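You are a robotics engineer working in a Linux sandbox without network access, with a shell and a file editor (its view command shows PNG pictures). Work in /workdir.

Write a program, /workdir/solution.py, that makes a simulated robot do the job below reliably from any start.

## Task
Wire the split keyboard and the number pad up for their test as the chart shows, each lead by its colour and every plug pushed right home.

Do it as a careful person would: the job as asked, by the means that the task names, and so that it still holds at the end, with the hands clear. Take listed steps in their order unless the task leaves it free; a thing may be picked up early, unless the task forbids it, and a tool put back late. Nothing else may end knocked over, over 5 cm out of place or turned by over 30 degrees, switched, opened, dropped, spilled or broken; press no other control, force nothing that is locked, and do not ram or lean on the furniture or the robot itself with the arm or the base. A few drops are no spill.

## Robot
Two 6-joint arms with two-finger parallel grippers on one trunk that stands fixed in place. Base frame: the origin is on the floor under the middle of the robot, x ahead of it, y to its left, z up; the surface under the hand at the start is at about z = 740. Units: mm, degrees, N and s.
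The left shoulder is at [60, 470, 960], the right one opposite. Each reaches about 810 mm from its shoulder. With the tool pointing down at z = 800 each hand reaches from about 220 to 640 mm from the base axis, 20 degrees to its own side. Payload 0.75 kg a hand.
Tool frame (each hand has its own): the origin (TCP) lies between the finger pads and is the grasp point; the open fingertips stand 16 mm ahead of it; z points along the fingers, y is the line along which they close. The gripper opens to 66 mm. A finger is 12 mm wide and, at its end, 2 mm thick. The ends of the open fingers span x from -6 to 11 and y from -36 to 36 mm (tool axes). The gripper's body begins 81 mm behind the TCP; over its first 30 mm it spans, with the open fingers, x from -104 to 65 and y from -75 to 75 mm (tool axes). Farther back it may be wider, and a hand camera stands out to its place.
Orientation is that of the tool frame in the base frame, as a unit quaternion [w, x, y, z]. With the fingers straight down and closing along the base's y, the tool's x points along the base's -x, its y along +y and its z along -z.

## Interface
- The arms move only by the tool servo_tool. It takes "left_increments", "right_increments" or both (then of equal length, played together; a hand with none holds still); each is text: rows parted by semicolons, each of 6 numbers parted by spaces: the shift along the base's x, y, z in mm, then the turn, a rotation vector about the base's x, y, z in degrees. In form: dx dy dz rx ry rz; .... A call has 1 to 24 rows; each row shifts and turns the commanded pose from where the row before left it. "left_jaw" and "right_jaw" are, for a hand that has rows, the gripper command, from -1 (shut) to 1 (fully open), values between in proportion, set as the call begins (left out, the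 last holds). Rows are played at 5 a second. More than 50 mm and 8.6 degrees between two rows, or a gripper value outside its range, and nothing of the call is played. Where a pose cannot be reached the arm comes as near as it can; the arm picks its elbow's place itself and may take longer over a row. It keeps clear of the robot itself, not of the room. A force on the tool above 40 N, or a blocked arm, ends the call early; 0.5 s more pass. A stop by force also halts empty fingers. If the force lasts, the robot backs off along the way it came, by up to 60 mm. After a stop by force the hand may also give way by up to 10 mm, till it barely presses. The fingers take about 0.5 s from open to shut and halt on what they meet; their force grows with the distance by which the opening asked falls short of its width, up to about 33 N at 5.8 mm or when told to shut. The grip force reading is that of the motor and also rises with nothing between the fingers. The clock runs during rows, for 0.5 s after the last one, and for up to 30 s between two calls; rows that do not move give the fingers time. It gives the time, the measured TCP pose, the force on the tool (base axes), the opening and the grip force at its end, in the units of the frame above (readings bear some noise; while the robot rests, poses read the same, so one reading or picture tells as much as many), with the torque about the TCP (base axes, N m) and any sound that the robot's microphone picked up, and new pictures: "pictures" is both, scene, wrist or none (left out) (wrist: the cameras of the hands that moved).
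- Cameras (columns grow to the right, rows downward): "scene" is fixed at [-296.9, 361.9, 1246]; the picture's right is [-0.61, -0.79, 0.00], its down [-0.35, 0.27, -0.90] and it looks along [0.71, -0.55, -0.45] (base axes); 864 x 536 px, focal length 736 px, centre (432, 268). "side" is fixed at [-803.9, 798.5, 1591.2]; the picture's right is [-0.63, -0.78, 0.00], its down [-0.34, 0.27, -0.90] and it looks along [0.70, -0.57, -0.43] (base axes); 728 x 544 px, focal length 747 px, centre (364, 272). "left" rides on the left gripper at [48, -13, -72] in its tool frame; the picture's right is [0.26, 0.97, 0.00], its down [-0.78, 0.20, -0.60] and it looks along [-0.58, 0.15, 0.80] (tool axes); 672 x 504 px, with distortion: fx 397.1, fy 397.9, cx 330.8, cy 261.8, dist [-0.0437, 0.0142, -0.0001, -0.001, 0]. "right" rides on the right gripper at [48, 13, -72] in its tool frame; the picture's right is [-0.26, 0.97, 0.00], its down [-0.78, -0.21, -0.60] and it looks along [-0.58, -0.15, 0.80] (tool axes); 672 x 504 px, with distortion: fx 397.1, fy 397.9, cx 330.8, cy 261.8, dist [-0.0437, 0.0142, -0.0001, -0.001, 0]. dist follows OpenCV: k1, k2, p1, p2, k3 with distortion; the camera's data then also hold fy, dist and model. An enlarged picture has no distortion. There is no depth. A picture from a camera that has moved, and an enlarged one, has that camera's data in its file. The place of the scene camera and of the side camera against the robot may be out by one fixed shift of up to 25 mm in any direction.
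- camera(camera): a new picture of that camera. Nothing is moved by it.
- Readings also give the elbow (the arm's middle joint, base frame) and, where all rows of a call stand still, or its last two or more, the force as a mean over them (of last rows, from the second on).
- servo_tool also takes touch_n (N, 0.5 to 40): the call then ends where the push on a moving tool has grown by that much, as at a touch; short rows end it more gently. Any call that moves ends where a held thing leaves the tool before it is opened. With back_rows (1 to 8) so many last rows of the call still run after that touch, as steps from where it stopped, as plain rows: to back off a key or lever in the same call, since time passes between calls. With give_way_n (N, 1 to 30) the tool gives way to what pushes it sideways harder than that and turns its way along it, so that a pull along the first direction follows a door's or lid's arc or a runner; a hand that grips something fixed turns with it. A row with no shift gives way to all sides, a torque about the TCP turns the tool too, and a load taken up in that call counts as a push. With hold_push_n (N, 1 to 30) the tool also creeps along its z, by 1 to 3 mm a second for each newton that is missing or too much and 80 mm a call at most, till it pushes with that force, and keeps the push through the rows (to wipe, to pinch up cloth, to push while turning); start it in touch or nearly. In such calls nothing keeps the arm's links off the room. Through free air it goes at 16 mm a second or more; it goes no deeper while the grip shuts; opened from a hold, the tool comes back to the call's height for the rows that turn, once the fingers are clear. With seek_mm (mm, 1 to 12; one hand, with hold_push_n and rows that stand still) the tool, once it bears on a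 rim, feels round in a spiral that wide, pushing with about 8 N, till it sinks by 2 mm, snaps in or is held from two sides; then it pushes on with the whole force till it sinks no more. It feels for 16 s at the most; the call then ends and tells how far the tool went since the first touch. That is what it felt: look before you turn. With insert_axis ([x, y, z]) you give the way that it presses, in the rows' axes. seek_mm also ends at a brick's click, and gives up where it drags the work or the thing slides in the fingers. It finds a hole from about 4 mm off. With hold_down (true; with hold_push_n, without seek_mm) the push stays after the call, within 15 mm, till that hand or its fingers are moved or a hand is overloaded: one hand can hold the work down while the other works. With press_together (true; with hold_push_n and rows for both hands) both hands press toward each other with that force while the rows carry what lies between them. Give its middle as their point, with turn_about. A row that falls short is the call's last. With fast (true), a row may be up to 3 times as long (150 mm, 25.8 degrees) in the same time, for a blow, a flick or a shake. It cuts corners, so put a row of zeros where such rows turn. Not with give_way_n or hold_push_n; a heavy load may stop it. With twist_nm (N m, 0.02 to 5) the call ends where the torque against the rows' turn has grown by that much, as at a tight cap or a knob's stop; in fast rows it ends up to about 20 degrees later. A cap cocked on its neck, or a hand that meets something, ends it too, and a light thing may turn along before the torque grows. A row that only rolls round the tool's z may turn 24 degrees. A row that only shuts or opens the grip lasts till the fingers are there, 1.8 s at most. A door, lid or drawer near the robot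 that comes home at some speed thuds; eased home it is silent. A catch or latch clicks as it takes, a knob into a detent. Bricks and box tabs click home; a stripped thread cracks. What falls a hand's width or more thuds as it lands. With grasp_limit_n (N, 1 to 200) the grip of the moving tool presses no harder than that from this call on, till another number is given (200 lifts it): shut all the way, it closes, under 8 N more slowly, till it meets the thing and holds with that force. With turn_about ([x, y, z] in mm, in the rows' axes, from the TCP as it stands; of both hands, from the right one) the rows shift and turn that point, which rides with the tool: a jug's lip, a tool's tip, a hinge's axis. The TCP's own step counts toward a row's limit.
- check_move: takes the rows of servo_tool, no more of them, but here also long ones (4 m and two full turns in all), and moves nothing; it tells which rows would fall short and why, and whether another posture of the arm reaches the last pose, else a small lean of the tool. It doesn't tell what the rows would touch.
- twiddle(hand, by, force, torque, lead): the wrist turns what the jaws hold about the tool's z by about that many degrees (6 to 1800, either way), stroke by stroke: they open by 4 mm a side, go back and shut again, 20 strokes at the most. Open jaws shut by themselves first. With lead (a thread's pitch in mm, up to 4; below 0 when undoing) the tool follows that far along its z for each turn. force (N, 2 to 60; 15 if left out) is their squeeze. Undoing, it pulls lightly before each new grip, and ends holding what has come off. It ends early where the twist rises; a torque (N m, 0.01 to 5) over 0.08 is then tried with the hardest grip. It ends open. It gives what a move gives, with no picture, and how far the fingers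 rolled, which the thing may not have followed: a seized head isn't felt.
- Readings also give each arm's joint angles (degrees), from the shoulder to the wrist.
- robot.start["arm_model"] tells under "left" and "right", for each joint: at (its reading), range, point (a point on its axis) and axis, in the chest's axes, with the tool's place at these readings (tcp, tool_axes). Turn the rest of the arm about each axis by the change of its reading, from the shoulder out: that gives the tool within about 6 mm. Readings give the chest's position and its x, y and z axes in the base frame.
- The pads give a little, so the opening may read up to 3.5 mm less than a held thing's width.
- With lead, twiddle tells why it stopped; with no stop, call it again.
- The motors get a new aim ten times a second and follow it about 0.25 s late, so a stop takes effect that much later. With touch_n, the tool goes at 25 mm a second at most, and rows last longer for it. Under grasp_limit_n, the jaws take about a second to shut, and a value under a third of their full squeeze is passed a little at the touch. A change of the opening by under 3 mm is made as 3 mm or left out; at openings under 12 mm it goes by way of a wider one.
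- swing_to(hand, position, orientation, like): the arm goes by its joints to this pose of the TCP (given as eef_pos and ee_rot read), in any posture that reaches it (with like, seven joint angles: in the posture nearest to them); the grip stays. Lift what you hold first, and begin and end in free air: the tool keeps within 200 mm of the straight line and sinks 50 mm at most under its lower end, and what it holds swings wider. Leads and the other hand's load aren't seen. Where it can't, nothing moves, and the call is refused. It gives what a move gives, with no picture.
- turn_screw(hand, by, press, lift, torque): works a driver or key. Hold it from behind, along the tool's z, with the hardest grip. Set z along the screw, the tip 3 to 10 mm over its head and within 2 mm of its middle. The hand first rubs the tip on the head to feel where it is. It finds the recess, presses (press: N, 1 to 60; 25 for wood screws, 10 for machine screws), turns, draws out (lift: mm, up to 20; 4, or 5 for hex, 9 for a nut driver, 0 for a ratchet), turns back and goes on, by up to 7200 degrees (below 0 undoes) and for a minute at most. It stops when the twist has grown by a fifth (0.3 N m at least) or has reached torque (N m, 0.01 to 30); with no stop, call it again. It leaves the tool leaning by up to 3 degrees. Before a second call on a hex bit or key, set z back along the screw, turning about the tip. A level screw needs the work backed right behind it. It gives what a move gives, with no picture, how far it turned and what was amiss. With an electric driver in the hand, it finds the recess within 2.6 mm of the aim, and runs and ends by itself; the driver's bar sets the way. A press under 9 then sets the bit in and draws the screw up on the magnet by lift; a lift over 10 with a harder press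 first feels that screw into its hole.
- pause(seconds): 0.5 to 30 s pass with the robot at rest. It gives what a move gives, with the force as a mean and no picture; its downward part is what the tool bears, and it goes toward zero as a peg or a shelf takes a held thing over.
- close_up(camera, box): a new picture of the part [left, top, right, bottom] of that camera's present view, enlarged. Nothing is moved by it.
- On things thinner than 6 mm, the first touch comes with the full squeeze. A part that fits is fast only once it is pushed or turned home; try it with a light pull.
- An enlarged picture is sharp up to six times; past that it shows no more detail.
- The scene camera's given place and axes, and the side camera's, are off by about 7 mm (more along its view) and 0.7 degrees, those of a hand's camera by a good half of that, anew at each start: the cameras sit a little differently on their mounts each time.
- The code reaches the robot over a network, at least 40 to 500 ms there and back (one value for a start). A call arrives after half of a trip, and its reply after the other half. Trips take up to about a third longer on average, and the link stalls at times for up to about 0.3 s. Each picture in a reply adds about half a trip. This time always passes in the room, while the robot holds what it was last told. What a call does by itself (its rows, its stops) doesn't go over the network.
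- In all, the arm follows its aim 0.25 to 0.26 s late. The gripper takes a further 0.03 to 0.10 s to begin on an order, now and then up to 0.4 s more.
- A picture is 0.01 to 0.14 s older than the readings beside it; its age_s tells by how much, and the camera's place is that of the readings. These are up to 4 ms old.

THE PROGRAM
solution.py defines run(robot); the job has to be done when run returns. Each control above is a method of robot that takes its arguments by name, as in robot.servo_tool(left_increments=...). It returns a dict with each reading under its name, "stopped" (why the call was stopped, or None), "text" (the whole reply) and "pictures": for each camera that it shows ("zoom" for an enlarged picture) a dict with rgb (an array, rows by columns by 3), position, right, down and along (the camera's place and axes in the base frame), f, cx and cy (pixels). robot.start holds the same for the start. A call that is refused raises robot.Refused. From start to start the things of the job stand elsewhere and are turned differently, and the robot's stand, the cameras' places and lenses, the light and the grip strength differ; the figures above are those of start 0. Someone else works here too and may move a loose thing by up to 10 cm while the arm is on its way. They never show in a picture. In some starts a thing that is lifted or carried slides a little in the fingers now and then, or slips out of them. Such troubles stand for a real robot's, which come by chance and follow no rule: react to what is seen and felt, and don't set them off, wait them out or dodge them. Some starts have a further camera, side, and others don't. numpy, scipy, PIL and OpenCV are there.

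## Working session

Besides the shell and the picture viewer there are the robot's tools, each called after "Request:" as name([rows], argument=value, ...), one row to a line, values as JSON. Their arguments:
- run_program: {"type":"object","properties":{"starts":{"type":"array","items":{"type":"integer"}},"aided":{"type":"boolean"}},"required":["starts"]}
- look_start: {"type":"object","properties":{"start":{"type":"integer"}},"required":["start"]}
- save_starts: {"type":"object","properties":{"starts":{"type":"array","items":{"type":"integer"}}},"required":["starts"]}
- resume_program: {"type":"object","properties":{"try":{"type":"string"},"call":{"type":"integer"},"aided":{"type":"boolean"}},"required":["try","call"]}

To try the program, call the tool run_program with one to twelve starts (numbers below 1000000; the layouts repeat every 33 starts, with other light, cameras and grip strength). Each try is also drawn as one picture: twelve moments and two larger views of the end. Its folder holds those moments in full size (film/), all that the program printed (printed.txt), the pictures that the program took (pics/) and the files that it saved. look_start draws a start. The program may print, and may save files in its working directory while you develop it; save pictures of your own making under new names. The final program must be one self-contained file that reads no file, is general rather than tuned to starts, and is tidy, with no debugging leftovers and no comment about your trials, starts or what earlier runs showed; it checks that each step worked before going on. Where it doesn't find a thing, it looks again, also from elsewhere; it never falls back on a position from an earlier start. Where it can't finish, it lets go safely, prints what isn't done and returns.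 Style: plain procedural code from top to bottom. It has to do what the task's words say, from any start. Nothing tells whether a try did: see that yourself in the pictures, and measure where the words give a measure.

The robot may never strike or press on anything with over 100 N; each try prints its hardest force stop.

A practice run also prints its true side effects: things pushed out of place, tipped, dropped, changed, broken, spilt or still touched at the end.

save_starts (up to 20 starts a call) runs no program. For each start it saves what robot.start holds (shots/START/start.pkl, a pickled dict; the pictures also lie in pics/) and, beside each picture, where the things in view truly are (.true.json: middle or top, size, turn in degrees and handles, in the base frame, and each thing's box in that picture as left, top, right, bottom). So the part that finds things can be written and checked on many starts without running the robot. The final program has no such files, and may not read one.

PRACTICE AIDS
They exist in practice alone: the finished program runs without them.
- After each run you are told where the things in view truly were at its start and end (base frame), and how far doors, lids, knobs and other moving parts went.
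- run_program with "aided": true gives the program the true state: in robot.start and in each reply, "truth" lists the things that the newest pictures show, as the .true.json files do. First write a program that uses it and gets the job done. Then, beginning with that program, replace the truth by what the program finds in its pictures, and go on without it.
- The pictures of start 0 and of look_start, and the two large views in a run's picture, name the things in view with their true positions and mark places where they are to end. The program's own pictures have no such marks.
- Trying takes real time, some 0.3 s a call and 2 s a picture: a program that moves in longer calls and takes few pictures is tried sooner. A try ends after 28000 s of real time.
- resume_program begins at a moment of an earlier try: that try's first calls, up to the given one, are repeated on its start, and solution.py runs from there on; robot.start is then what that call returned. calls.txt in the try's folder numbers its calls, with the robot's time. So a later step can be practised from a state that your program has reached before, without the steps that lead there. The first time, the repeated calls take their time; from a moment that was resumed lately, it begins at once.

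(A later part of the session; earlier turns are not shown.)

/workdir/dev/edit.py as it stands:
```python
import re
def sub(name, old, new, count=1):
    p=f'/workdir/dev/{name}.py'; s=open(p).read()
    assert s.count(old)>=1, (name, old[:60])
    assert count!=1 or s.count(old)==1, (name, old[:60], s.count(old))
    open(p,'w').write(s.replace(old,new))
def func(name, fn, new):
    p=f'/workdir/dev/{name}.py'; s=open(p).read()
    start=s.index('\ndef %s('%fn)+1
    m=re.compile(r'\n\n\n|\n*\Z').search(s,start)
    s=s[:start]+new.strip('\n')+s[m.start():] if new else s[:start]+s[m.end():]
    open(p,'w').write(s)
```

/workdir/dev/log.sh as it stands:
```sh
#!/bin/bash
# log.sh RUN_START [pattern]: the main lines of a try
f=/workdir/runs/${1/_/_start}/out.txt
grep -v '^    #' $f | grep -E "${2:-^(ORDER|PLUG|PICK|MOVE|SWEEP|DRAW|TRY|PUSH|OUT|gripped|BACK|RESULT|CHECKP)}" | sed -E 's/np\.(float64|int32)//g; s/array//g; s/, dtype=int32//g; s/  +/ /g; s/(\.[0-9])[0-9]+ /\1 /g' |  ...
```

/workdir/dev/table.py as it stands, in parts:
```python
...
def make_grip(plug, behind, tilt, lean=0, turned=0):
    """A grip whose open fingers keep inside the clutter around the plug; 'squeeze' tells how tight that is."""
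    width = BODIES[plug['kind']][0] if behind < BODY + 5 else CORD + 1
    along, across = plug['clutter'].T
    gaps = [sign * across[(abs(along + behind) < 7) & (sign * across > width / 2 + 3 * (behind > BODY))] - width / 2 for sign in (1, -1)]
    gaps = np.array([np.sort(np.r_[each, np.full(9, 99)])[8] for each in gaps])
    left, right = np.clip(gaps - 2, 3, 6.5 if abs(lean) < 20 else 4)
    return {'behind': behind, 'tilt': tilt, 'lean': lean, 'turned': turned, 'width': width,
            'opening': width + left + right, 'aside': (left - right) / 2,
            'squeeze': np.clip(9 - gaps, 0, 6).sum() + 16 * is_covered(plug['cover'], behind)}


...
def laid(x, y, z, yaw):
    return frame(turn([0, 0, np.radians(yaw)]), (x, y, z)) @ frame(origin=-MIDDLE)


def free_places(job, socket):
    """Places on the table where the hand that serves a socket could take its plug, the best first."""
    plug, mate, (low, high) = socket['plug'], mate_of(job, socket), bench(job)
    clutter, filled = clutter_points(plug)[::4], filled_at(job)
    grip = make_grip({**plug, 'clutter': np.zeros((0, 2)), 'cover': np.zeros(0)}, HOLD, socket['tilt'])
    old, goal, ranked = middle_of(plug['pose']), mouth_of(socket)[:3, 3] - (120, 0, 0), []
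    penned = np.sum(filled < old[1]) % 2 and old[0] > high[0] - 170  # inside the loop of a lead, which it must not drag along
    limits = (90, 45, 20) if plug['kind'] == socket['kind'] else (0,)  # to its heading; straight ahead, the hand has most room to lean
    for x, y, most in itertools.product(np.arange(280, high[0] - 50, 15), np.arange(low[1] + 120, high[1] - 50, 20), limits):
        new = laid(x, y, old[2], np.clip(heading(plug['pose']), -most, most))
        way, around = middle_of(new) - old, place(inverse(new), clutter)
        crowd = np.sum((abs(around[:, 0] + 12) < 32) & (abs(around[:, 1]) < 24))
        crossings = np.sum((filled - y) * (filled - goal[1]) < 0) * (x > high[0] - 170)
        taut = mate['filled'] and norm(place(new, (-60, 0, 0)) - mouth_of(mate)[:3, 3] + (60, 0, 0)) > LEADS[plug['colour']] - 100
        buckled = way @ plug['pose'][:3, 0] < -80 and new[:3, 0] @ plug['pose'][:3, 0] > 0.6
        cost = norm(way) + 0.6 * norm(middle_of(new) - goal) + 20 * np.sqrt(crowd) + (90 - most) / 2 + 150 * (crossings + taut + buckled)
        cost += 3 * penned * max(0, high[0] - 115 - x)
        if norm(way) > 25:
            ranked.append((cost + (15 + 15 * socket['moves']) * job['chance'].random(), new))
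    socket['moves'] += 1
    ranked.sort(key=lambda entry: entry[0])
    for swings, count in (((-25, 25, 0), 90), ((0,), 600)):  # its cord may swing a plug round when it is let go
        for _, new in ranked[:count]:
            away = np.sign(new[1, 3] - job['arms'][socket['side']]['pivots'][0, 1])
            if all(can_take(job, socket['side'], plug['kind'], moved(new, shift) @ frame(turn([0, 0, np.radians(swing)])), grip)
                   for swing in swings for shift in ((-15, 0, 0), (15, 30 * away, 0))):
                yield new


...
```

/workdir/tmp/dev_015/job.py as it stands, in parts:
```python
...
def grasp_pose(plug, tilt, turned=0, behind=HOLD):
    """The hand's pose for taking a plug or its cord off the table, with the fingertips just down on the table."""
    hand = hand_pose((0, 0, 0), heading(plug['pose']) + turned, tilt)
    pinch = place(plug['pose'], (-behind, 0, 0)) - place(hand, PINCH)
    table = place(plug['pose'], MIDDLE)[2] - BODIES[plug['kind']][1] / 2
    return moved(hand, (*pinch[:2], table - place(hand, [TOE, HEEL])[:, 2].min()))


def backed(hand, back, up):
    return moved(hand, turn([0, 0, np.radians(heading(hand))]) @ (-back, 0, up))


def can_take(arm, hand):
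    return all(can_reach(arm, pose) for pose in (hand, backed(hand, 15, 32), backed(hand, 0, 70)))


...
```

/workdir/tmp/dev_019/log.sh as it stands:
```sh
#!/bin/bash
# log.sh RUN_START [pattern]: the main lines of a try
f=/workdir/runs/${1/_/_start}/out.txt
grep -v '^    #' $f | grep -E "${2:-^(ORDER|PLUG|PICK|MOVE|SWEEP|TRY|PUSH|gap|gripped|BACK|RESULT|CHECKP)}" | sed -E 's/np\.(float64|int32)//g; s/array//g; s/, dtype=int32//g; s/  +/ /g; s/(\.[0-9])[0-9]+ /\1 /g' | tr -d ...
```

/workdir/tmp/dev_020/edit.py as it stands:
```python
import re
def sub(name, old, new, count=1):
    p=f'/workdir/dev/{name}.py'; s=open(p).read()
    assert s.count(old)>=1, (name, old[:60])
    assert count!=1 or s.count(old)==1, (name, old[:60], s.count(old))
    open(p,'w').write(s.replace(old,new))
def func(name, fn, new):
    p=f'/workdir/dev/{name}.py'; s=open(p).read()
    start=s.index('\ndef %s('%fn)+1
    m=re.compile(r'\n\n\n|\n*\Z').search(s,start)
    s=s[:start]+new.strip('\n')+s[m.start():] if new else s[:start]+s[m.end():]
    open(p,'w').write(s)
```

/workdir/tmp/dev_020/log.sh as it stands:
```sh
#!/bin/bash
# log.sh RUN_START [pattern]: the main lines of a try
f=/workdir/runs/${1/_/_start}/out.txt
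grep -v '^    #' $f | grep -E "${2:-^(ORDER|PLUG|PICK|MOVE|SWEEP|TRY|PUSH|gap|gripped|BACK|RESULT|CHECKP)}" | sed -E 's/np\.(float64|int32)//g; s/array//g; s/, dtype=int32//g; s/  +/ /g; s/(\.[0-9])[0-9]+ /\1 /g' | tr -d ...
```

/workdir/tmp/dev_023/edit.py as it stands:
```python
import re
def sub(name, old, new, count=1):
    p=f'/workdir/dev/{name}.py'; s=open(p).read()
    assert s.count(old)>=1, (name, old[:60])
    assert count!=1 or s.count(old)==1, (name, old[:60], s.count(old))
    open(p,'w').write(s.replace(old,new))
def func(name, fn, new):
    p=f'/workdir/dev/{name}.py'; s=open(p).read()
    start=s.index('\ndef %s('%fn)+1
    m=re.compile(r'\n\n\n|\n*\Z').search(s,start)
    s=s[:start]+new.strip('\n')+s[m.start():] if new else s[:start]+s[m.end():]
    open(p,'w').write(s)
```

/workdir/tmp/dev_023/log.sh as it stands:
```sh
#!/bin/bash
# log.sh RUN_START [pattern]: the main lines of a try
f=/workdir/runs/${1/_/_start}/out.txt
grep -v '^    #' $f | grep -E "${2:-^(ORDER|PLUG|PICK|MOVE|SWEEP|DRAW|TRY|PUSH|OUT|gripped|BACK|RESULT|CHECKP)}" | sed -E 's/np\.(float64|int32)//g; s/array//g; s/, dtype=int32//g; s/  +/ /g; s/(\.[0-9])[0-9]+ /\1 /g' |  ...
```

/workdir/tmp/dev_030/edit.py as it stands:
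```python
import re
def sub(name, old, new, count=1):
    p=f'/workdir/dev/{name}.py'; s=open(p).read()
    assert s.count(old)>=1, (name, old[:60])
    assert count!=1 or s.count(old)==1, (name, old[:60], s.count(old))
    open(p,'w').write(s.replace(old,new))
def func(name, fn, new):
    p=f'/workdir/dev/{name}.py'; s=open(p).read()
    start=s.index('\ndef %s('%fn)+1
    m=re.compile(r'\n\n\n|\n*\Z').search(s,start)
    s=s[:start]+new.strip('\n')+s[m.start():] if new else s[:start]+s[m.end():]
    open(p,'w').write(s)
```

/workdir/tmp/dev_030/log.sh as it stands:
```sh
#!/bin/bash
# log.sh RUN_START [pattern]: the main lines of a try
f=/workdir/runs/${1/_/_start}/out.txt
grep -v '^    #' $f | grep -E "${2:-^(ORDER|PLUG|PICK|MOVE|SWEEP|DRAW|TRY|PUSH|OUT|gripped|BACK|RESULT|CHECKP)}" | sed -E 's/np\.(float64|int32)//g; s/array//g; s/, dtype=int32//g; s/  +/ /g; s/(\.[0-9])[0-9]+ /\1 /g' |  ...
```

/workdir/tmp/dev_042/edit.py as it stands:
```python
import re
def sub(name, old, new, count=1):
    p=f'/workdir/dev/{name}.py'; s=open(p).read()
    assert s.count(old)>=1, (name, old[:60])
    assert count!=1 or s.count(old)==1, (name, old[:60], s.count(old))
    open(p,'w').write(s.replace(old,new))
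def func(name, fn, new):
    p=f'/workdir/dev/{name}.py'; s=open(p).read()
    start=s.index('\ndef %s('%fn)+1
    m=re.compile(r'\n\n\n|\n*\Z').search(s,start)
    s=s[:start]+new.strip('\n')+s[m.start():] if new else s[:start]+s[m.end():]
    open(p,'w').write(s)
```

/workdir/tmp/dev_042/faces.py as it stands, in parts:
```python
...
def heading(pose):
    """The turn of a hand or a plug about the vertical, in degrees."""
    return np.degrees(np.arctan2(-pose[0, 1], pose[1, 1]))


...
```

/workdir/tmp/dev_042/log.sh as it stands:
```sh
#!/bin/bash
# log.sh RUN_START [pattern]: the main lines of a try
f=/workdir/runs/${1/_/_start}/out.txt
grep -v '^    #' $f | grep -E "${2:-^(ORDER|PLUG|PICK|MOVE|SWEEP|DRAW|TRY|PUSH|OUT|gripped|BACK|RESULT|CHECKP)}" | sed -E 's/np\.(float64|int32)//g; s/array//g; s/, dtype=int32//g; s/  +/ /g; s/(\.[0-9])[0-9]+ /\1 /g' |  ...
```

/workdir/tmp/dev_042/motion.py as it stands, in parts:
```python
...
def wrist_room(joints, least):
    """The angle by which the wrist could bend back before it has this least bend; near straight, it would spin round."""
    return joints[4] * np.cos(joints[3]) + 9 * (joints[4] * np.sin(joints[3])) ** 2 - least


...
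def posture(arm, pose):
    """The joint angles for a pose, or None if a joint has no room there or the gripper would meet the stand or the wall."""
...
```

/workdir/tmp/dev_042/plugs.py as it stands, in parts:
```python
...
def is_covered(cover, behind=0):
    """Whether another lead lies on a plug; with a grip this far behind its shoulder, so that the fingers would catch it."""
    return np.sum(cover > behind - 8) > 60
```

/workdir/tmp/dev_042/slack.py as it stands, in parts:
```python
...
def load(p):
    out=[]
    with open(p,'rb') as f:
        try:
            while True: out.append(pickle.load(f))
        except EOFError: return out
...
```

```bash
cd /workdir; dev/log.sh 048_281 '^(ORDER|PLUG|PICK|MOVE|SWEEP|DRAW|TRY|PUSH|gripped|BACK|CHECKP)' 125 | head -120
```

```text
ORDER [(black, tester, None), (black, supply, None), (white, tester, -80), (white, microphone, None), (yellow, tester, None),
CHECKPOINT 122 black tester
PLUG black power [ 452.8 -220.3 745.93] 72.7 roll 5.5 tester room 12.4 T[459.0, -228.0, 746.0]/-16.0/90 [428.0, -576.0, 746.0
SWEEP right (90, 0, -30) -1 behind 34 room 18.5 length 28.73
PLUG black power [ 420.9 -217. 744.92] 81.5 roll 7.1 tester room 44.4 T[427.0, -224.0, 746.0]/172.0/90 [416.0, -578.0, 746.0]
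MOVE to [ 342.0 -269.0 744.9 0. 0. 81.54] 0
PICK right {24.0, 5.0, -8.0, 0.0, 11.9, 24.9, 0.0, 0.0}
gripped 10.7 True [-23.1 -0.9 14.3 7.4 0.5 -0.25]
PLUG black power [ 331.3 -278.5 746.45] 78.9 roll 9.2 tester room 134.0 T[336.0, -285.0, 746.0]/170.0/90 [416.0, -585.0, 746.
PICK right {17.0, 20.0, 0.0, 0.0, 11.9, 24.9, 0.0, 0.0}
gripped 10.7 True [-10.1 1.3 17. 0.3 17.0 0.54]
TRY power tester right 20 home True [10.1 -0.1 0.64]
CHECKPOINT 210 black supply
PLUG black power [ 410.3 -561.2 750.7 ] -62.3 roll -5.5 supply room 55.0 T[456.0, -302.0, 780.0]/89.0/89 [411.0, -569.0, 746.
MOVE to [ 361.4 -515.3 750.7 0. 0. -62.39] 0
PICK right {17.0, 30.0, 0.0, 0.0, 11.9, 24.9, 0.0, 0.0}
gripped 10.7 True [-11.9 -1.8 21.6 0.9 27.1 0.41]
PLUG black power [ 366.5 -506.3 748.2 ] -52.7 roll 8.8 supply room 98.8 T[456.0, -302.0, 780.0]/89.0/89 [367.0, -512.0, 748.0
PICK right {13.0, 20.0, 0.0, 0.0, 11.9, 24.9, 0.0, 0.0}
gripped 10.4 True [-4.0 -1.4 20.2 3.4 25.6 0.08]
TRY power supply right 20 home False [ 8.1 0.4 -0.54]
PUSH AGAIN 2.4 True True
CHECKPOINT 288 white tester
PLUG white large jack [ 390.4 -151.7 745.66] 90.8 roll 2.0 tester room 74.9 T[397.0, -148.0, 748.0]/1.0/90 [357.0, -477.0, 74
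MOVE to [ 364.9 -153.0 745.6 0. 0. 45. ] 0
PICK right {17.0, 5.0, 0.0, 0.0, 14.8, 27.8, 0.0, 0.0}
gripped 13.7 True [-17.3 0.6 9.9 -2.3 7.9 0.01]
PLUG white large jack [ 359.9 -164.1 746.33] 44.5 roll -0.8 tester room 105.4 T[374.0, -163.0, 748.0]/-46.0/90 [360.0, -467.0
PICK right {17.0, 20.0, 0.0, 0.0, 14.8, 27.8, 0.0, 0.0}
gripped 13.7 True [-14.9 3.9 16.0 3.0 20.4 0.21]
DRAW [ 357.7 -168.3 823.74] [357.4 -85.4 824.69] -79.97
TRY large jack tester right 20 home True [32.1 -0.0 -0.56]
CHECKPOINT 357 white microphone
PLUG white large jack [ 333.2 -373.5 747.12] -75.7 roll 0.6 microphone room 132.0 T[466.0, -254.0, 780.0]/-90.0/90 [339.0, -3
PICK right {21.0, 20.0, 0.0, 0.0, 14.8, 24.3, -1.8, 6.0}
gripped 13.3 True [-18.1 1.3 16.1 -2.4 20.9 0.29]
BACK OUT
CHECKPOINT 386 black tester
CHECKPOINT 389 black supply
PLUG black power [ 451.3 -390.9 746.93] 53.7 roll -6.6 supply room 14.0 T[455.0, -302.0, 781.0]/89.0/88 [455.0, -399.0, 746.0
MOVE to [ 378.2 -451.6 746.9 0. 0. 53.79] 0
PICK right {39.0, 30.0, -8.0, 0.0, 5.5, 18.5, 0.0, 0.0}
gripped 5.2 True [-25.5 -2.5 33.0 8.0 27.8 -3.08]
PLUG black power [ 381.8 -479.9 747.53] 4.4 roll 5.8 supply room 83.4 T[455.0, -302.0, 780.0]/89.0/89 [383.0, -487.0, 746.0]/
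MOVE to [ 398.9 -341.8 747.5 0. 0. 4.4 ] 0
PICK right {24.0, 5.0, 0.0, 0.0, 11.9, 24.9, 0.0, 0.0}
gripped 10.4 True [-21.9 -3.6 13.9 0.7 0.2 0.11]
PLUG black power [ 381.0 -349.0 747.83] 19.3 roll 7.5 supply room 84.2 T[455.0, -302.0, 780.0]/89.0/89 [385.0, -356.0, 746.0]
MOVE to [ 368.2 -478.2 747.8 0. 0. 19.39] 0
PICK right {17.0, 20.0, 8.0, 0.0, 11.9, 24.9, 0.0, 0.0}
gripped 10.4 True [-11.0 -1.5 19.3 -6.8 19.9 1.09]
PLUG black power [ 359.3 -479.6 750.06] -9.1 roll -7.3 supply room 106.0 T[455.0, -302.0, 780.0]/90.0/90 [361.0, -486.0, 746.
MOVE to [ 413.8 -405.1 750.0 0. 0. -9.11] 0
PICK right {17.0, 20.0, -8.0, 0.0, 11.9, 24.9, 0.0, 0.0}
gripped 10.4 True [-9.8 -0.4 21.1 11.4 19.5 -2. ]
PLUG black power [ 400.8 -403.7 749.21] 17.3 roll -7.4 supply room 64.4 T[455.0, -302.0, 780.0]/90.0/90 [404.0, -411.0, 748.0
MOVE to [ 413.3 -478.7 749.2 0. 0. 17.37] 0
PICK right {17.0, 20.0, 8.0, 0.0, 11.9, 24.9, 0.0, 0.0}
gripped 10.7 True [-14.3 0.2 17.4 -8.8 19.9 1.31]
PLUG black power [ 406.1 -479.0 750.94] -3.0 roll 4.2 supply room 59.1 T[455.0, -302.0, 780.0]/90.0/90 [409.0, -486.0, 746.0]
MOVE to [ 398.9 -343.6 750.9 0. 0. -3.06] 0
PICK right {24.0, 5.0, 0.0, 0.0, 11.9, 24.9, 0.0, 0.0}
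gripped 10.4 True [-23.3 0.3 14.4 2.2 -0.0 0.16]
PLUG black power [ 388.7 -346.7 747.17] 21.8 roll -1.2 supply room 76.6 T[455.0, -302.0, 780.0]/90.0/90 [392.0, -353.0, 746.0
MOVE to [ 397.9 -457.7 747.1 0. 0. 21.85] 0
PICK right {17.0, 20.0, 8.0, 0.0, 11.9, 24.9, 0.0, 0.0}
gripped 10.4 True [-12.1 0.8 18.9 -5.4 19.0 1.63]
PLUG black power [ 393.2 -462.4 748.28] -3.3 roll -6.1 supply room 72.0 T[455.0, -302.0, 780.0]/90.0/90 [395.0, -469.0, 746.0
MOVE to [ 398.9 -343.7 748.2 0. 0. -3.32] 0
PICK right {17.0, 20.0, 8.0, 0.0, 11.9, 24.9, 0.0, 0.0}
gripped 10.4 True [-14.1 -2.8 21.4 -5.8 18.7 0.6 ]
PLUG black power [ 389.0 -345.2 747.07] 24.2 roll 7.2 supply room 76.2 T[455.0, -302.0, 780.0]/90.0/90 [393.0, -352.0, 746.0]
MOVE to [ 412.7 -457.1 747.0 0. 0. 24.27] 0
PICK right {17.0, 20.0, 8.0, 0.0, 11.9, 24.9, 0.0, 0.0}
gripped 10.4 True [-11.2 1.2 17.5 -6.5 19.7 1.19]
PLUG black power [ 402.7 -465.3 747.73] 2.2 roll -7.2 supply room 62.5 T[455.0, -302.0, 780.0]/90.0/90 [405.0, -472.0, 746.0]
MOVE to [ 398.9 -342.3 747.7 0. 0. 2.27] 0
PICK right {39.0, 5.0, 0.0, 0.0, 5.5, 18.5, 0.0, 0.0}
gripped 4.4 True [-37.9 1.6 13.1 0.5 0.8 0.1 ]
PLUG black power [ 382.8 -341.8 747.4 ] 18.4 roll -6.8 supply room 82.4 T[455.0, -302.0, 780.0]/90.0/90 [386.0, -349.0, 746.0
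MOVE to [ 383.2 -478.4 747.4 0. 0. 18.4 ] 0
PICK right {17.0, 20.0, 8.0, 0.0, 11.9, 24.9, 0.0, 0.0}
gripped 10.4 True [-13.6 -3. 17.9 -5.6 19.2 1.06]
PLUG black power [ 374.6 -478.6 749.9 ] -12.0 roll 4.5 supply room 90.7 T[455.0, -302.0, 780.0]/90.0/91 [377.0, -485.0, 746.0
MOVE to [ 398.6 -345.8 749.9 0. 0. -12.07] 0
PICK right {17.0, 5.0, 0.0, 0.0, 11.9, 24.9, 0.0, 0.0}
gripped 10.7 True [-14.6 2.0 11.2 2.1 0.2 -0.51]
PLUG black power [ 382.9 -343.2 747.87] 17.9 roll -7.7 supply room 82.4 T[455.0, -302.0, 780.0]/90.0/91 [386.0, -350.0, 746.0
MOVE to [ 383.3 -478.6 747.8 0. 0. 17.93] 0
PICK right {17.0, 20.0, 8.0, 0.0, 11.9, 24.9, 0.0, 0.0}
gripped 10.4 True [-11.1 -2.2 17.2 -5.7 19.9 1.63]
PLUG black power [ 375.2 -482.0 749.64] -14.4 roll 2.8 supply room 90.1 T[455.0, -302.0, 780.0]/90.0/91 [377.0, -489.0, 746.0
MOVE to [ 368.5 -306.4 749.6 0. 0. -14.48] 0
PICK right {17.0, 5.0, 0.0, 0.0, 11.9, 24.9, 0.0, 0.0}
gripped 10.7 True [-16.0 -2.0 12.0 -5.2 -0.0 1.46]
CHECKPOINT 689 white tester
CHECKPOINT 692 white microphone
PLUG white large jack [ 353.0 -380.8 748.53] -54.8 roll -0.9 microphone room 112.2 T[466.0, -254.0, 780.0]/-90.0/90 [362.0, -
PICK right {17.0, 20.0, 0.0, 0.0, 14.8, 27.8, 0.0, 0.0}
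gripped 13.3 True [-12.9 -0.1 14.5 -0.0 21.5 -0.2 ]
TRY large jack microphone right 20 home True [30.4 0.4 1.19]
CHECKPOINT 733 yellow tester
PLUG yellow wide usb [ 290.1 -123.9 741.04] -88.1 roll 1.0 tester room 175.1 T[297.0, -128.0, 745.0]/-178.0/90
PICK right {17.0, 20.0, 0.0, 0.0, 16.0, 29.0, 0.0, 0.0}
gripped 14.8 True [-16.3 -5.0 21.1 -1.2 20.1 -0.23]
TRY wide usb tester right 20 home True [ 9.2 -0.2 1.03]
CHECKPOINT 771 yellow number pad
PLUG yellow narrow usb [284.5 94.4 741.75] 104.5 roll -0.7 number pad room 175.7 T[293.0, 95.0, 744.0]/14.0/90
PICK right {17.0, 20.0, 0.0, 0.0, 15.0, 28.0, 0.0, 0.0}
gripped 13.7 True [-10.9 -0.7 20.2 -0.8 18.8 0.28]
TRY narrow usb number pad right 20 home True [ 6.6 -0.0 0.32]
CHECKPOINT 826 blue tester
MOVE to [280. 311.5 742.3 0. 0. 90. ] 0
PICK left {17.0, 20.0, 15.0, 0.0, 15.0, 28.0, 0.0, 0.0}
gripped 0.0 False [ -9.9 3.7 28.1 -15.2 18.5 2.62]
MOVE to [280. 311.5 742.1 0. 0. 90. ] 0
PICK left {39.0, 5.0, 15.0, 0.0, 5.5, 18.5, 0.0, 0.0}
gripped 4.8 True [-39.2 2.1 17.6 -15.2 2.4 0.76]
PLUG blue wide usb [ 259.6 -174.1 741.23] -94.2 roll 1.4 tester room 205.7 T[266.0, -178.0, 745.0]/176.0/90
MOVE to [ 364.9 -232.8 741.2 0. 0. -45. ] 0
```

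```bash
cd /workdir; awk '/^CHECKPOINT 357/,/^CHECKPOINT 733/' runs/048_start281/out.txt | grep -B1 '^down on' | grep '^    #' | awk '{print $1}' | tr '\n' ' '; python dev/view.py 048_281:362p,363,416p,417,437,457,477,497,537 3 560
```

```text
#361 #393 #395 #400 #415 #435 #452 #472 #491 #512 #533 #553 #573 #592 #611 #630 #650 #669 #696 
```

View /workdir/tmp/m.png

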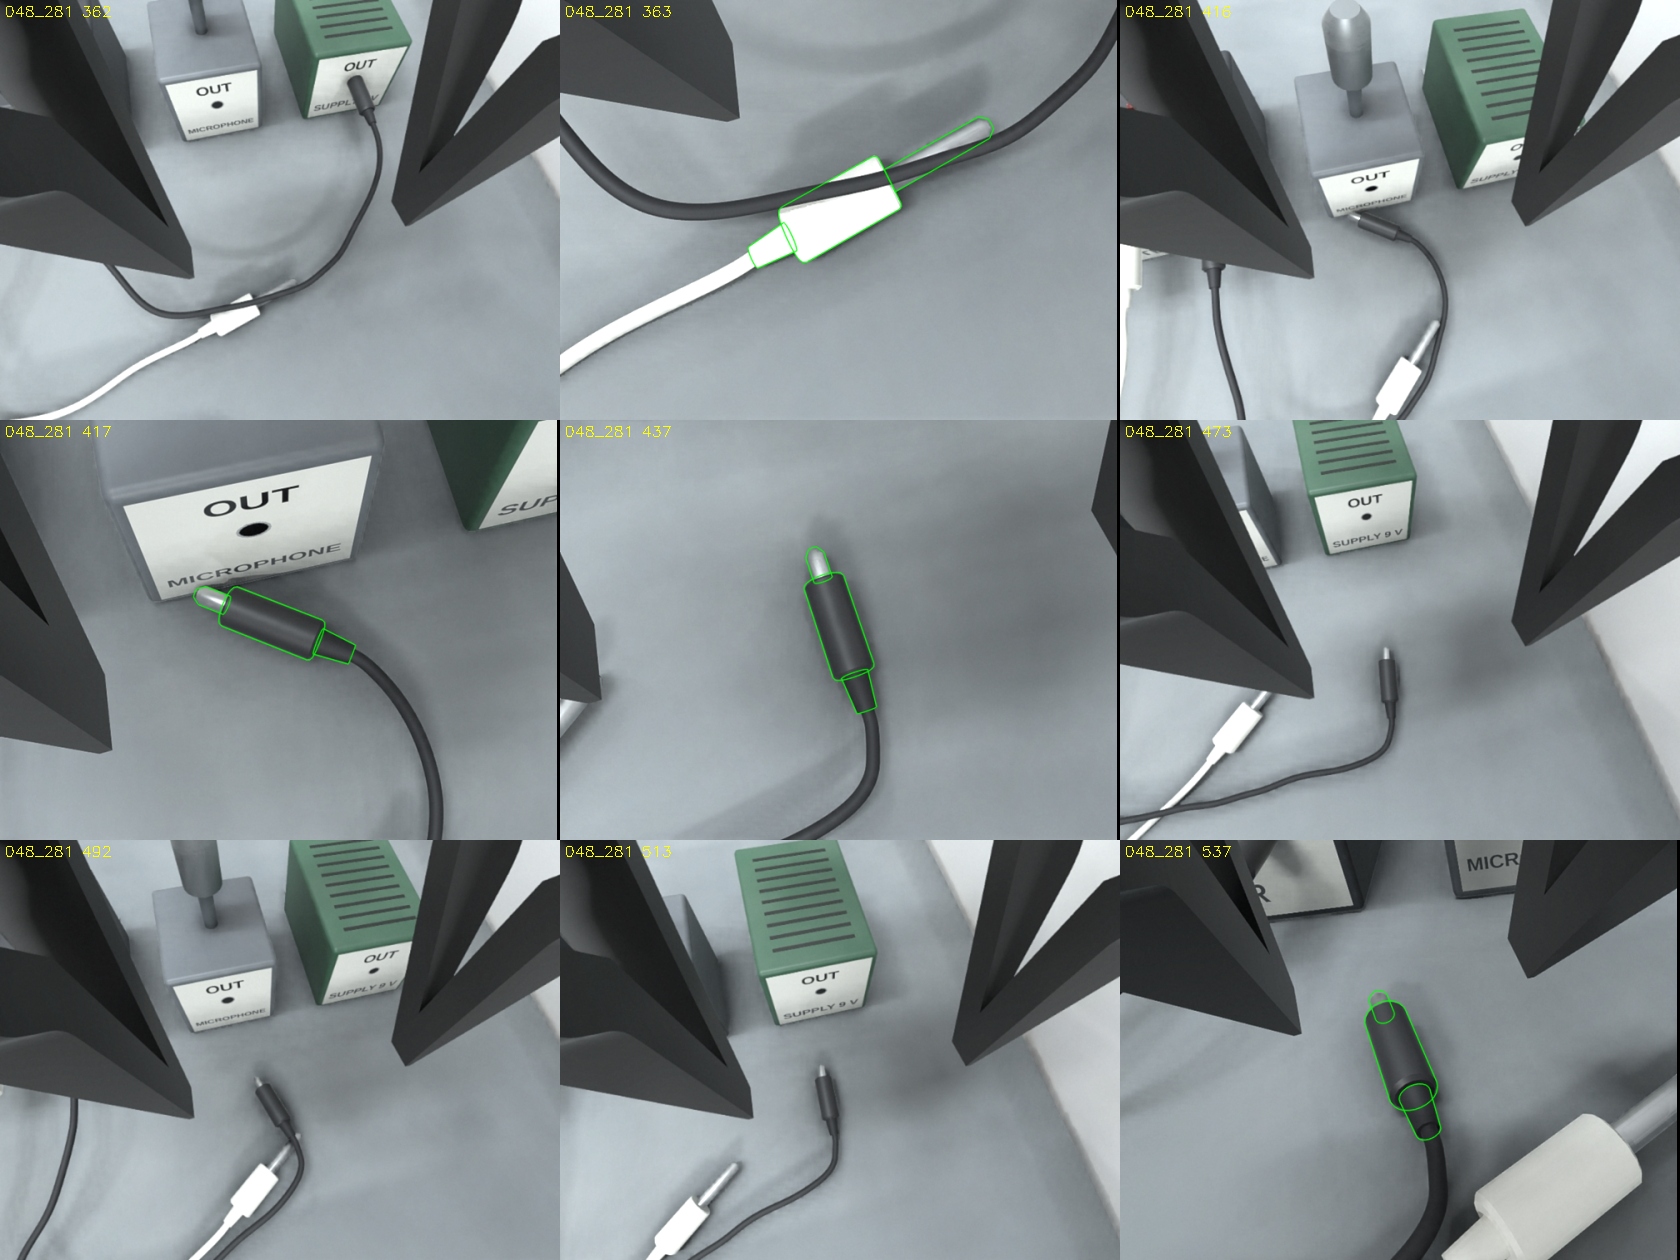

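```bash
cd /workdir/dev; cat > /tmp/t2.py <<'E'
from job import *
import pickle
job,_=pickle.load(open('/workdir/runs/048_start281/cp_0389_black_supply.pkl','rb'))
s=job['sockets'][1]; arm=job['arms'][s['side']]
print(s['side'],s['tilt'],s['lean'],np.degrees(arm['least bend']),np.degrees(arm['offsets']))
for x,y,h in ((381.8,-479.9,4.4),(381,-349,19),(398.9,-341.8,4.4),(359,-479,-9),(400,-403,17),(406,-479,-3),(413,-478,17),(380,-450,45),(380,-450,-45),(330,-450,0),(300,-450,0)):
    plug={'kind':'power','pose':laid(x,y,746,h),'clutter':np.zeros((0,2)),'cover':np.zeros(0)}
    g=make_grip(plug,17,s['tilt']); hand=grasp_pose('power',plug['pose'],g)
    out=[]
    for way in ((0,0),(15,32),(0,70)):
        j=posture(arm,backed(hand,*way)); out.append(None if j is None else (np.degrees(j[3:5]).round(0).tolist(), round(np.degrees(wrist_room(j,arm['least bend'])),1)))
    print(x,y,h,can_take(job,s['side'],'power',plug['pose'],g),out)
E
PYTHONPATH=.:$PYTHONPATH python /tmp/t2.py; sed -n 48,183p devices.py
```

```text
right 20 6 8.362172125890336 [0.03 0.08 0.16 2.89 0.36 0.22]
381.8 -479.9 4.4 False [([89.0, 3.0], np.float64(-7.1)), ([26.0, 7.0], np.float64(-1.0)), ([9.0, 17.0], np.float64(9.3))]
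381 -349 19 False [([-16.0, 3.0], np.float64(-5.9)), ([-6.0, 8.0], np.float64(-0.5)), ([-2.0, 18.0], np.float64(9.4))]
398.9 -341.8 4.4 True [([-47.0, 9.0], np.float64(5.2)), ([-33.0, 13.0], np.float64(11.0)), ([-19.0, 21.0], np.float64(19.5))]
359 -479 -9 False [None, ([-40.0, 5.0], np.float64(-2.3)), ([-12.0, 16.0], np.float64(8.7))]
400 -403 17 False [([40.0, 4.0], np.float64(-4.3)), ([18.0, 9.0], np.float64(1.1)), ([8.0, 18.0], np.float64(10.7))]
406 -479 -3 False [([-13.0, 3.0], np.float64(-5.5)), ([-5.0, 8.0], np.float64(-0.2)), ([-2.0, 18.0], np.float64(9.6))]
413 -478 17 False [([54.0, 9.0], np.float64(6.4)), ([37.0, 13.0], np.float64(12.7)), ([21.0, 21.0], np.float64(21.2))]
380 -450 45 True [([59.0, 18.0], np.float64(39.3)), ([46.0, 23.0], np.float64(49.2)), ([33.0, 29.0], np.float64(56.2))]
380 -450 -45 True [([-54.0, 21.0], np.float64(51.2)), ([-43.0, 26.0], np.float64(61.4)), ([-34.0, 32.0], np.float64(68.5))]
330 -450 0 False [None, ([-54.0, 3.0], np.float64(-6.1)), ([-8.0, 14.0], np.float64(6.3))]
300 -450 0 False [None, ([-105.0, 3.0], np.float64(-8.0)), ([-10.0, 14.0], np.float64(6.0))]
    return hand_pose(point + (-30 - tilt, 0, 110 - tilt), 0, tilt)


def serving(job, point, leans=(0,)):
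    """The arm, tilt and lean for work on a point near the faces: an arm that is stretched out, or a straight wrist, is hard to steer."""
    def merit(choice):
        side, tilt, lean = choice
        poses = (hand_pose(point + (-45, 0, 10), 0, tilt + 9, lean), hand_pose(point + (-20, 0, 10), 0, tilt, lean), viewpoint(point, tilt))
        postures = [posture(job['arms'][side], pose) for pose in poses]
        if any(joints is None for joints in postures):
            return -200 - tilt - abs(lean) - abs(point[1] - PARK[side][1])
        bend, room = np.degrees([min(joints[2] for joints in postures), wrist_room(postures[0], job['arms'][side]['least bend'])])
        return min(bend, 70) + min(room, 3) - 0.4 * tilt - 0.2 * abs(lean) + 8 * (side == 'left')

    return max(itertools.product(PARK, (20, 25, 30), leans), key=merit)


def find_row(job):
    """Finds the tester, and from it roughly where the other devices stand. Tells whether it was found."""
    arm = take_arm(job, 'right')
    for x, y in itertools.product((280, 350, 220), (-260, -330, -190)):
        fly(arm, hand_pose((x, y, 920), 0, 10), OPEN)
        face, quality = seek_face(look(arm), face_marks('tester'), frame(origin=(x + 200, y, SOCKET_HEIGHT)), (110, 70, 40))
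        say('tester', six(face), quality)  # DEV
        job['places'] = {'tester': arm['pose'][:3, 3] - place(inverse(face), arm['pose'][:3, 3])}
        if quality > 0.5 and find_face(job, arm, 'tester', 0, 20):
            job['places'] = {device: job['places']['tester'] + shift for device, shift in ROW.items()}
            arm['wall'] = job['places']['tester'][1] + BENCH[0][1]
            return True
    return False


def bare_marks(job, device):
    """The marks of a face, less the mouths that have a plug in them."""
    taken = [on_face(socket['across'], 0) for socket in job['sockets'] if socket['device'] == device and socket['filled']]
    return [mark for mark in face_marks(device) if all(norm(mark['centre'] - mouth) > 1 for mouth in taken)]


def find_face(job, arm, device, across, tilt):
    """Looks at a device from before a point of its face. Gives the view from there and the face's pose, or None."""
    marks = bare_marks(job, device)
    for back, spread in (((0, 0, 0), (35, 35, 25)), ((-70, 0, 40), (90, 110, 40)), ((-40, 50, 20), (80, 80, 30))):
        for _ in range(3):
            guess = frame(origin=job['places'][device])
            fly(arm, viewpoint(place(guess, on_face(across, 0)) + back, tilt), OPEN)
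            view = look_square(arm, guess[0, 3] + 100)
            face, quality = seek_face(view, marks, guess, spread)
            say('survey', device, six(face), quality)  # DEV
            jot(view, 'face', pose=face, centres=[m['centre'] for m in marks])  # DEV
            if quality < 0.55:
                break
            job['places'][device] = face[:3, 3]
            if not any(back) and norm(face[:3, 3] - guess[:3, 3]) < 22:
                return view, face
            back, spread = (0, 0, 0), (20, 20, 20)
    return None


def push_to_rail(job, device):
    """Slides a keyboard back against the rail of its tray, which is to take the push on its plugs."""
    side, tilt, _ = serving(job, job['places'][device])
    arm, tilt = take_arm(job, side), max(tilt, 25)
    if find_face(job, arm, device, 0, tilt) is None:
        return
    hand, force = hand_pose((0, 0, 0), 0, tilt), 7
    hand = moved(hand, job['places'][device] + (0, 0, 3) - place(hand, TOE))
    go(arm, moved(hand, (-25, 0, 10)), moved(hand, (-12, 0, 0)), opening=44)
    go(arm, hand, stride=6, free=False)
    slid = arm['pose'][0, 3] - hand[0, 3]
    for _ in range(20):
        lift = (force > 15) * force / 4  # its front feet may hang over the edge of the tray
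        stopped = go(arm, moved(hand, (slid + 2, 0, 0)), stride=6, push=(force, 0, lift), free=False)['stopped']
        last, slid = slid, arm['pose'][0, 3] - hand[0, 3]
        say('rail', force, arm['pose'][:3, 3] - hand[:3, 3])  # DEV
        force = force + 4 if slid < last + 2 else min(force, 11)
        if stopped or force > (23 if job['places'][device][0] + slid < job['places']['tester'][0] - 8 else 15):
            break
    say('pushed', device, slid, arm['pose'][:3, 3] - hand[:3, 3])  # DEV
    job['places'][device] = job['places'][device] + (slid, 0, 0)
    go(arm, moved(hand, (slid - 12, 0, 0)), moved(hand, (slid - 50, 0, 70)))


def mouth_of(socket):
    return socket['face'] @ frame(origin=on_face(socket['across'], 0))


def shows_mouth(socket, found):
    return any(norm(mark['centre'] - on_face(socket['across'], 0)) < 1 for mark, _ in found)


def survey(job, socket):
    """Looks at a socket with the empty hand that is to serve it, and notes its pose and the look of the face around it."""
    device, marks = socket['device'], bare_marks(job, socket['device'])
    leans = (0,) if 'usb' in socket['kind'] else (0, -6, 6, -12, 12, -18, 18)
    side, tilt, lean = serving(job, job['places'][device] + on_face(socket['across'], 0), leans)
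    arm = take_arm(job, side)
    seen = find_face(job, arm, device, socket['across'], tilt)
    if seen is None:
        return False
    view, face = seen
    views = [look(arm, place(face, on_face(socket['across'], 0)), 2.3), view]
    face, found, _ = fit_face(views, face, marks, (2, 1.5, 1), 0.55, np.r_[10, 10, 10, np.radians([0.7, 0.5, 3])], frame(origin=face[:3, 3]))
    socket.update(side=side, tilt=tilt, lean=lean, face=face)
    if 'patches' not in socket or shows_mouth(socket, found):
        socket['patches'] = face_patches(views, face, marks)
    say('socket', device, socket['label'], side, tilt, lean, six(socket['face']), len(socket['patches']), ' '.join('%s%.1f' % (m[0][0], norm(m[2])) for m in D['misses']), true(device))  # DEV
    for v in views: jot(v, 'face', pose=face, centres=[m['centre'] for m in marks])  # DEV
    return True


def face_again(arm, socket):
    """Looks at a surveyed socket and fits its face anew. Gives the enlarged view and whether the mouth is seen empty, or None."""
    fly(arm, viewpoint(mouth_of(socket)[:3, 3], socket['tilt']), OPEN)
    views, expected = [look(arm, mouth_of(socket)[:3, 3], 2.3), look(arm)], level_frame(socket['face'])
    start = vote(views[1], expected, socket['patches'], (15, 15), 3)[0]
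    face, found, shown = fit_face(views, start, socket['patches'], (4, 1.5, 1), 0.7, np.r_[8, 5, 5, np.radians([0.7, 0.5, 2])], expected)
    say('again', socket['device'], socket['label'], six(face, socket['face']), len(found), shown, true(socket['device']))  # DEV
    for v in views: jot(v, 'face', pose=face, centres=[m['centre'] for m, _ in found])  # DEV
    if len(found) < max(3, 0.3 * shown):
        return None
    socket['face'] = face
    return views[0], shows_mouth(socket, found)


def gap_at(socket, view):
    """How far the plug in a socket stands out, where the line of sight to it meets the socket's height, or None if none is seen."""
    mouth, length = mouth_of(socket), PINS[socket['kind']][0]
    fits = [fit_plug(view, socket['kind'], socket['colour'], mouth @ frame(origin=(-out, 0, 0)),
                     np.r_[4, np.r_[0.3, 0.3, np.radians([0.5, 1, 1])] * (1 + 2 * out / length)])
            for out in np.arange(0, length, 3)]
    pose, quality = max(fits, key=lambda fit: fit[1] * (norm(gap(mouth, fit[0])[1:3]) < 2.5))
    jot(view, 'plug', kind=socket['kind'], colour=socket['colour'], pose=pose, quality=quality)  # DEV
    say('gap', socket['kind'], six(pose, mouth), quality, [(round(float(q), 2), six(p, mouth)[:3].round(1)) for p, q in fits[:3]])  # DEV
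    shoulder, eye = (place(inverse(mouth), each[:3, 3]) for each in (pose, view['pose']))
    shine = 0.8 * (socket['colour'] == 'black')  # its shining rim makes a black plug seem deeper in
    return shoulder[2] * eye[0] / eye[2] - shoulder[0] + shine if quality > 0.35 and norm(shoulder[1:]) < 2.5 else None
```

```bash
cd /workdir/dev; cat > /tmp/e4.py <<'E'
from edit import *
sub('table', """    limits = (90, 45, 20) if plug['kind'] == socket['kind'] else (0,)  # to its heading; straight ahead, the hand has most room to lean
    for x, y, most in itertools.product(np.arange(280, high[0] - 50, 15), np.arange(low[1] + 120, high[1] - 50, 20), limits):
        new = laid(x, y, old[2], np.clip(heading(plug['pose']), -most, most))
""", """    now = heading(plug['pose'])
    yaws = {np.clip(now, -most, most): (90 - most) / 2 for most in (20, 45, 90)}  # each with its cost
    if plug['kind'] != socket['kind']:  # straight ahead, the hand has most room to lean
        yaws = {0: 0}
    elif abs(now) < 45:  # in line with the arm, a plug would take a straight wrist
        yaws.update({now - 45: 30, now + 45: 30})
    for x, y, yaw in itertools.product(np.arange(280, high[0] - 50, 15), np.arange(low[1] + 120, high[1] - 50, 20), yaws):
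        new = laid(x, y, old[2], yaw)
""")
sub('table', "20 * np.sqrt(crowd) + (90 - most) / 2 + 150", "20 * np.sqrt(crowd) + yaws[yaw] + 150")
sub('table', "16 * is_covered(plug['cover'], behind)}", "16 * is_covered(plug['cover'], behind * (gaps.min() > 3))}")
E
PYTHONPATH=.:$PYTHONPATH python /tmp/e4.py; cd ..; echo /workdir/runs/048_start281/cp_0357_white_microphone.pkl > tmp/resume.txt; echo "white black" > tmp/only.txt
```

```text
(no output)
```

Request:
resume_program(try="048_start281", call=357, aided=true)

```text
start 281: the program ran to its end; ended at 556 s after 78 calls; force stops 2, the hardest at 44 N; side effects: none; picture: runs/049_start281/film.png
truly, at the start (base frame, mm): red test lead middle [378.0, 146.0, 743.0]; red small jack plug middle [349.0, 297.0, 745.0], turned 11.0 degrees; red small jack plug middle [410.0, -5.0, 745.0], turned -169.0 degrees; blue test lead middle [255.0, -97.0, 742.0]; blue narrow usb plug middle [241.0, 143.0, 744.0], turned 3.0 degrees; blue wide usb plug middle [269.0, -338.0, 745.0], turned -177.0 degrees; yellow test lead middle [292.0, 38.0, 743.0]; yellow narrow usb plug middle [287.0, 204.0, 744.0], turned 2.0 degrees; yellow wide usb plug middle [297.0, -128.0, 745.0], turned -178.0 degrees; white test lead middle [392.0, -314.0, 743.0]; white large jack plug middle [394.0, -147.0, 747.0], turned 2.0 degrees; white large jack plug middle [354.0, -475.0, 747.0], turned 156.0 degrees; black test lead middle [427.0, -401.0, 743.0]; black power plug middle [459.0, -228.0, 746.0], turned -16.0 degrees; black power plug middle [428.0, -576.0, 746.0], turned -175.0 degrees; left keyboard half middle [514.0, 72.0, 786.0], turned 90.0 degrees
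truly, at the end (base frame, mm): red test lead middle [378.0, 146.0, 743.0]; red small jack plug middle [349.0, 297.0, 745.0], turned 11.0 degrees; red small jack plug middle [410.0, -5.0, 745.0], turned -169.0 degrees; blue test lead middle [255.0, -97.0, 742.0]; blue narrow usb plug middle [241.0, 143.0, 744.0], turned 3.0 degrees; blue wide usb plug middle [269.0, -338.0, 745.0], turned -177.0 degrees; yellow test lead middle [292.0, 38.0, 743.0]; yellow narrow usb plug middle [287.0, 204.0, 744.0], turned 2.0 degrees; yellow wide usb plug middle [297.0, -128.0, 745.0], turned -178.0 degrees; white test lead middle [376.0, -323.0, 772.0]; white large jack plug middle [466.0, -254.0, 780.0], turned -90.0 degrees; white large jack plug middle [466.0, -397.0, 780.0], turned -90.0 degrees; black test lead middle [374.0, -397.0, 766.0]; black power plug middle [456.0, -302.0, 780.0], turned 90.0 degrees; black power plug middle [456.0, -497.0, 780.0], turned 90.0 degrees; right keyboard half middle [522.0, 214.0, 786.0], turned 89.0 degrees
Not done: the yellow lead is not in the USB socket of the number pad.
Not done: the yellow lead is not in the PAD socket of the tester.
Not done: the blue lead is not in the USB socket of the left half.
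Not done: the blue lead is not in the KEYS socket of the tester.
Not done: the red lead is not in the LINK socket of the right half.
Not done: the red lead is not in the LINK socket of the left half.
```

```bash
cd /workdir; dev/log.sh 049_281 '^(ORDER|PLUG|PICK|MOVE|SWEEP|DRAW|TRY|PUSH|gripped|BACK|CHECKP)' 125 | head -30; grep 'thud\|pop\|passed its limit' runs/049*/out.txt | cut -c1-170;  echo /workdir/runs/048_start281/cp_0389_black_supply.pkl > tmp/resume.txt
```

```text
CHECKPOINT 357 white microphone
PLUG white large jack [ 333.3 -373.6 747.38] -75.8 roll -1.2 microphone room 131.9 T[466.0, -254.0, 780.0]/-90.0/90 [339.0, -
MOVE to [ 364.9 -412.8 747.3 0. 0. -45. ] 0
PICK right {47.0, 20.0, 0.0, 0.0, 5.5, 18.5, 0.0, 0.0}
gripped 1.9 True [-43.2 0.2 26.1 0.2 21.0 0.19]
BACK OUT
PLUG white large jack [ 356.3 -402.9 748.33] -45.1 roll -0.7 microphone room 109.0 T[466.0, -254.0, 780.0]/-90.0/90 [367.0, -
PICK right {13.0, 20.0, 0.0, 0.0, 14.8, 26.9, 0.5, 1.4}
gripped 13.7 True [-10.2 0.1 16.9 -2.3 20.7 1.29]
TRY large jack microphone right 20 home True [30.4 0.5 1.38]
CHECKPOINT 421 black tester
CHECKPOINT 424 black supply
CHECKPOINT 427 white tester
CHECKPOINT 430 white microphone
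```

Request:
resume_program(try="048_start281", call=389, aided=true)

```text
start 281: the program ran to its end; ended at 791 s after 228 calls; force stops 0; side effects: none; picture: runs/050_start281/film.png
truly, at the start (base frame, mm): red test lead middle [378.0, 146.0, 743.0]; red small jack plug middle [349.0, 297.0, 745.0], turned 11.0 degrees; red small jack plug middle [410.0, -5.0, 745.0], turned -169.0 degrees; blue test lead middle [255.0, -97.0, 742.0]; blue narrow usb plug middle [241.0, 143.0, 744.0], turned 3.0 degrees; blue wide usb plug middle [269.0, -338.0, 745.0], turned -177.0 degrees; yellow test lead middle [292.0, 38.0, 743.0]; yellow narrow usb plug middle [287.0, 204.0, 744.0], turned 2.0 degrees; yellow wide usb plug middle [297.0, -128.0, 745.0], turned -178.0 degrees; white test lead middle [392.0, -314.0, 743.0]; white large jack plug middle [394.0, -147.0, 747.0], turned 2.0 degrees; white large jack plug middle [354.0, -475.0, 747.0], turned 156.0 degrees; black test lead middle [427.0, -401.0, 743.0]; black power plug middle [459.0, -228.0, 746.0], turned -16.0 degrees; black power plug middle [428.0, -576.0, 746.0], turned -175.0 degrees; left keyboard half middle [514.0, 72.0, 786.0], turned 90.0 degrees
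truly, at the end (base frame, mm): red test lead middle [378.0, 146.0, 743.0]; red small jack plug middle [349.0, 297.0, 745.0], turned 11.0 degrees; red small jack plug middle [410.0, -5.0, 745.0], turned -169.0 degrees; blue test lead middle [255.0, -97.0, 742.0]; blue narrow usb plug middle [241.0, 143.0, 744.0], turned 3.0 degrees; blue wide usb plug middle [269.0, -338.0, 745.0], turned -177.0 degrees; yellow test lead middle [292.0, 38.0, 743.0]; yellow narrow usb plug middle [287.0, 204.0, 744.0], turned 2.0 degrees; yellow wide usb plug middle [297.0, -128.0, 745.0], turned -178.0 degrees; white test lead middle [376.0, -323.0, 772.0]; white large jack plug middle [466.0, -254.0, 780.0], turned -90.0 degrees; white large jack plug middle [466.0, -397.0, 780.0], turned -90.0 degrees; black test lead middle [379.0, -383.0, 770.0]; black power plug middle [455.0, -302.0, 780.0], turned 91.0 degrees; black power plug middle [455.0, -496.0, 780.0], turned 87.0 degrees; right keyboard half middle [522.0, 214.0, 786.0], turned 89.0 degrees
Not done: the yellow lead is not in the USB socket of the number pad.
Not done: the yellow lead is not in the PAD socket of the tester.
Not done: the blue lead is not in the USB socket of the left half.
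Not done: the blue lead is not in the KEYS socket of the tester.
Not done: the red lead is not in the LINK socket of the right half.
Not done: the red lead is not in the LINK socket of the left half.
```

```bash
cd /workdir; dev/log.sh 050_281 '^(ORDER|PLUG|PICK|MOVE|SWEEP|DRAW|TRY|PUSH|gripped|BACK|CHECKP)' 125 | head -30; grep 'thud\|pop\|passed its limit' runs/050*/out.txt | cut -c1-170; rm tmp/resume.txt; : > tmp/only.txt
```

```text
CHECKPOINT 389 black supply
PLUG black power [ 451.4 -390.9 747.05] 52.4 roll 4.3 supply room 13.8 T[455.0, -302.0, 781.0]/89.0/88 [455.0, -399.0, 746.0]
MOVE to [ 378.5 -451.8 747.0 0. 0. 52.41] 0
PICK right {39.0, 30.0, -8.0, 0.0, 5.5, 18.5, 0.0, 0.0}
gripped 5.2 True [-28.6 -1.4 33.8 10.0 26.0 -4.19]
PLUG black power [ 378.0 -474.1 747.71] 1.0 roll -7.4 supply room 87.2 T[455.0, -302.0, 780.0]/89.0/89 [380.0, -481.0, 746.0]
MOVE to [ 365.0 -452.6 747.7 0. 0. -43.97] 0
PICK right {9.0, 5.0, 0.0, 0.0, 11.9, 24.9, 0.0, 0.0}
gripped 10.4 True [-5.1 -2.6 10.3 -4.7 1.8 0.36]
PLUG black power [ 362.6 -441. 747.87] 2.1 roll 1.8 supply room 102.7 T[455.0, -302.0, 780.0]/89.0/89 [365.0, -447.0, 746.0]/
MOVE to [ 365.2 -492.4 747.8 0. 0. -42.9 ] 0
PICK right {17.0, 5.0, 0.0, 0.0, 11.9, 24.9, 0.0, 0.0}
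gripped 10.7 True [-12.6 1.0 10.4 3.9 2.1 0.27]
PLUG black power [ 357.0 -476.0 749.92] -16.8 roll -4.9 supply room 108.2 T[455.0, -302.0, 780.0]/89.0/89 [359.0, -482.0, 746
MOVE to [ 346.6 -515.2 749.9 0. 0. -61.87] 0
PICK right {17.0, 5.0, 0.0, 0.0, 11.9, 24.9, 0.0, 0.0}
gripped 10.7 True [-14.6 -3.3 11.2 4.2 0.7 -0.26]
PLUG black power [ 346.8 -496.9 750.04] -27.4 roll -3.6 supply room 118.4 T[455.0, -302.0, 780.0]/89.0/90 [349.0, -503.0, 746
PICK right {17.0, 20.0, 0.0, 0.0, 11.9, 24.9, 0.0, 0.0}
gripped 10.7 True [-13.9 2.8 17.0 -1.9 18.3 0.87]
TRY power supply right 20 home True [10.1 0.5 1.39]
CHECKPOINT 538 white tester
CHECKPOINT 541 white microphone
PLUG white large jack [ 352.7 -381.3 748.03] -49.0 roll 0.9 microphone room 112.5 T[466.0, -254.0, 780.0]/-90.0/90 [363.0, -3
MOVE to [ 349.1 -433.4 748.0 0. 0. -49.05] 0
PICK right {39.0, 20.0, 0.0, 0.0, 5.5, 15.0, -1.8, 5.2}
gripped 5.2 True [-30.6 -3.1 25.3 3.5 20.7 -1.27]
BACK OUT
PLUG white large jack [ 339.7 -423.9 747.44] -68.3 roll 0.0 microphone room 125.5 T[466.0, -254.0, 780.0]/-90.0/90 [346.0, -4
PICK right {17.0, 20.0, 0.0, 0.0, 14.8, 27.8, 0.0, 0.0}
```

```bash
cd /workdir/dev; cat > /tmp/e5.py <<'E'
from edit import *
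sub('table', "yaws.update({now - 45: 30, now + 45: 30})", "yaws.update({max(now - 60, -90): 30, min(now + 60, 90): 30})")
E
PYTHONPATH=.:$PYTHONPATH python /tmp/e5.py; cd ..; rm -rf runs/*/pics runs/03[7-9]*/v; cat tmp/only.txt; ls tmp/resume.txt
```

```text
ls: cannot access 'tmp/resume.txt': No such file or directory
```

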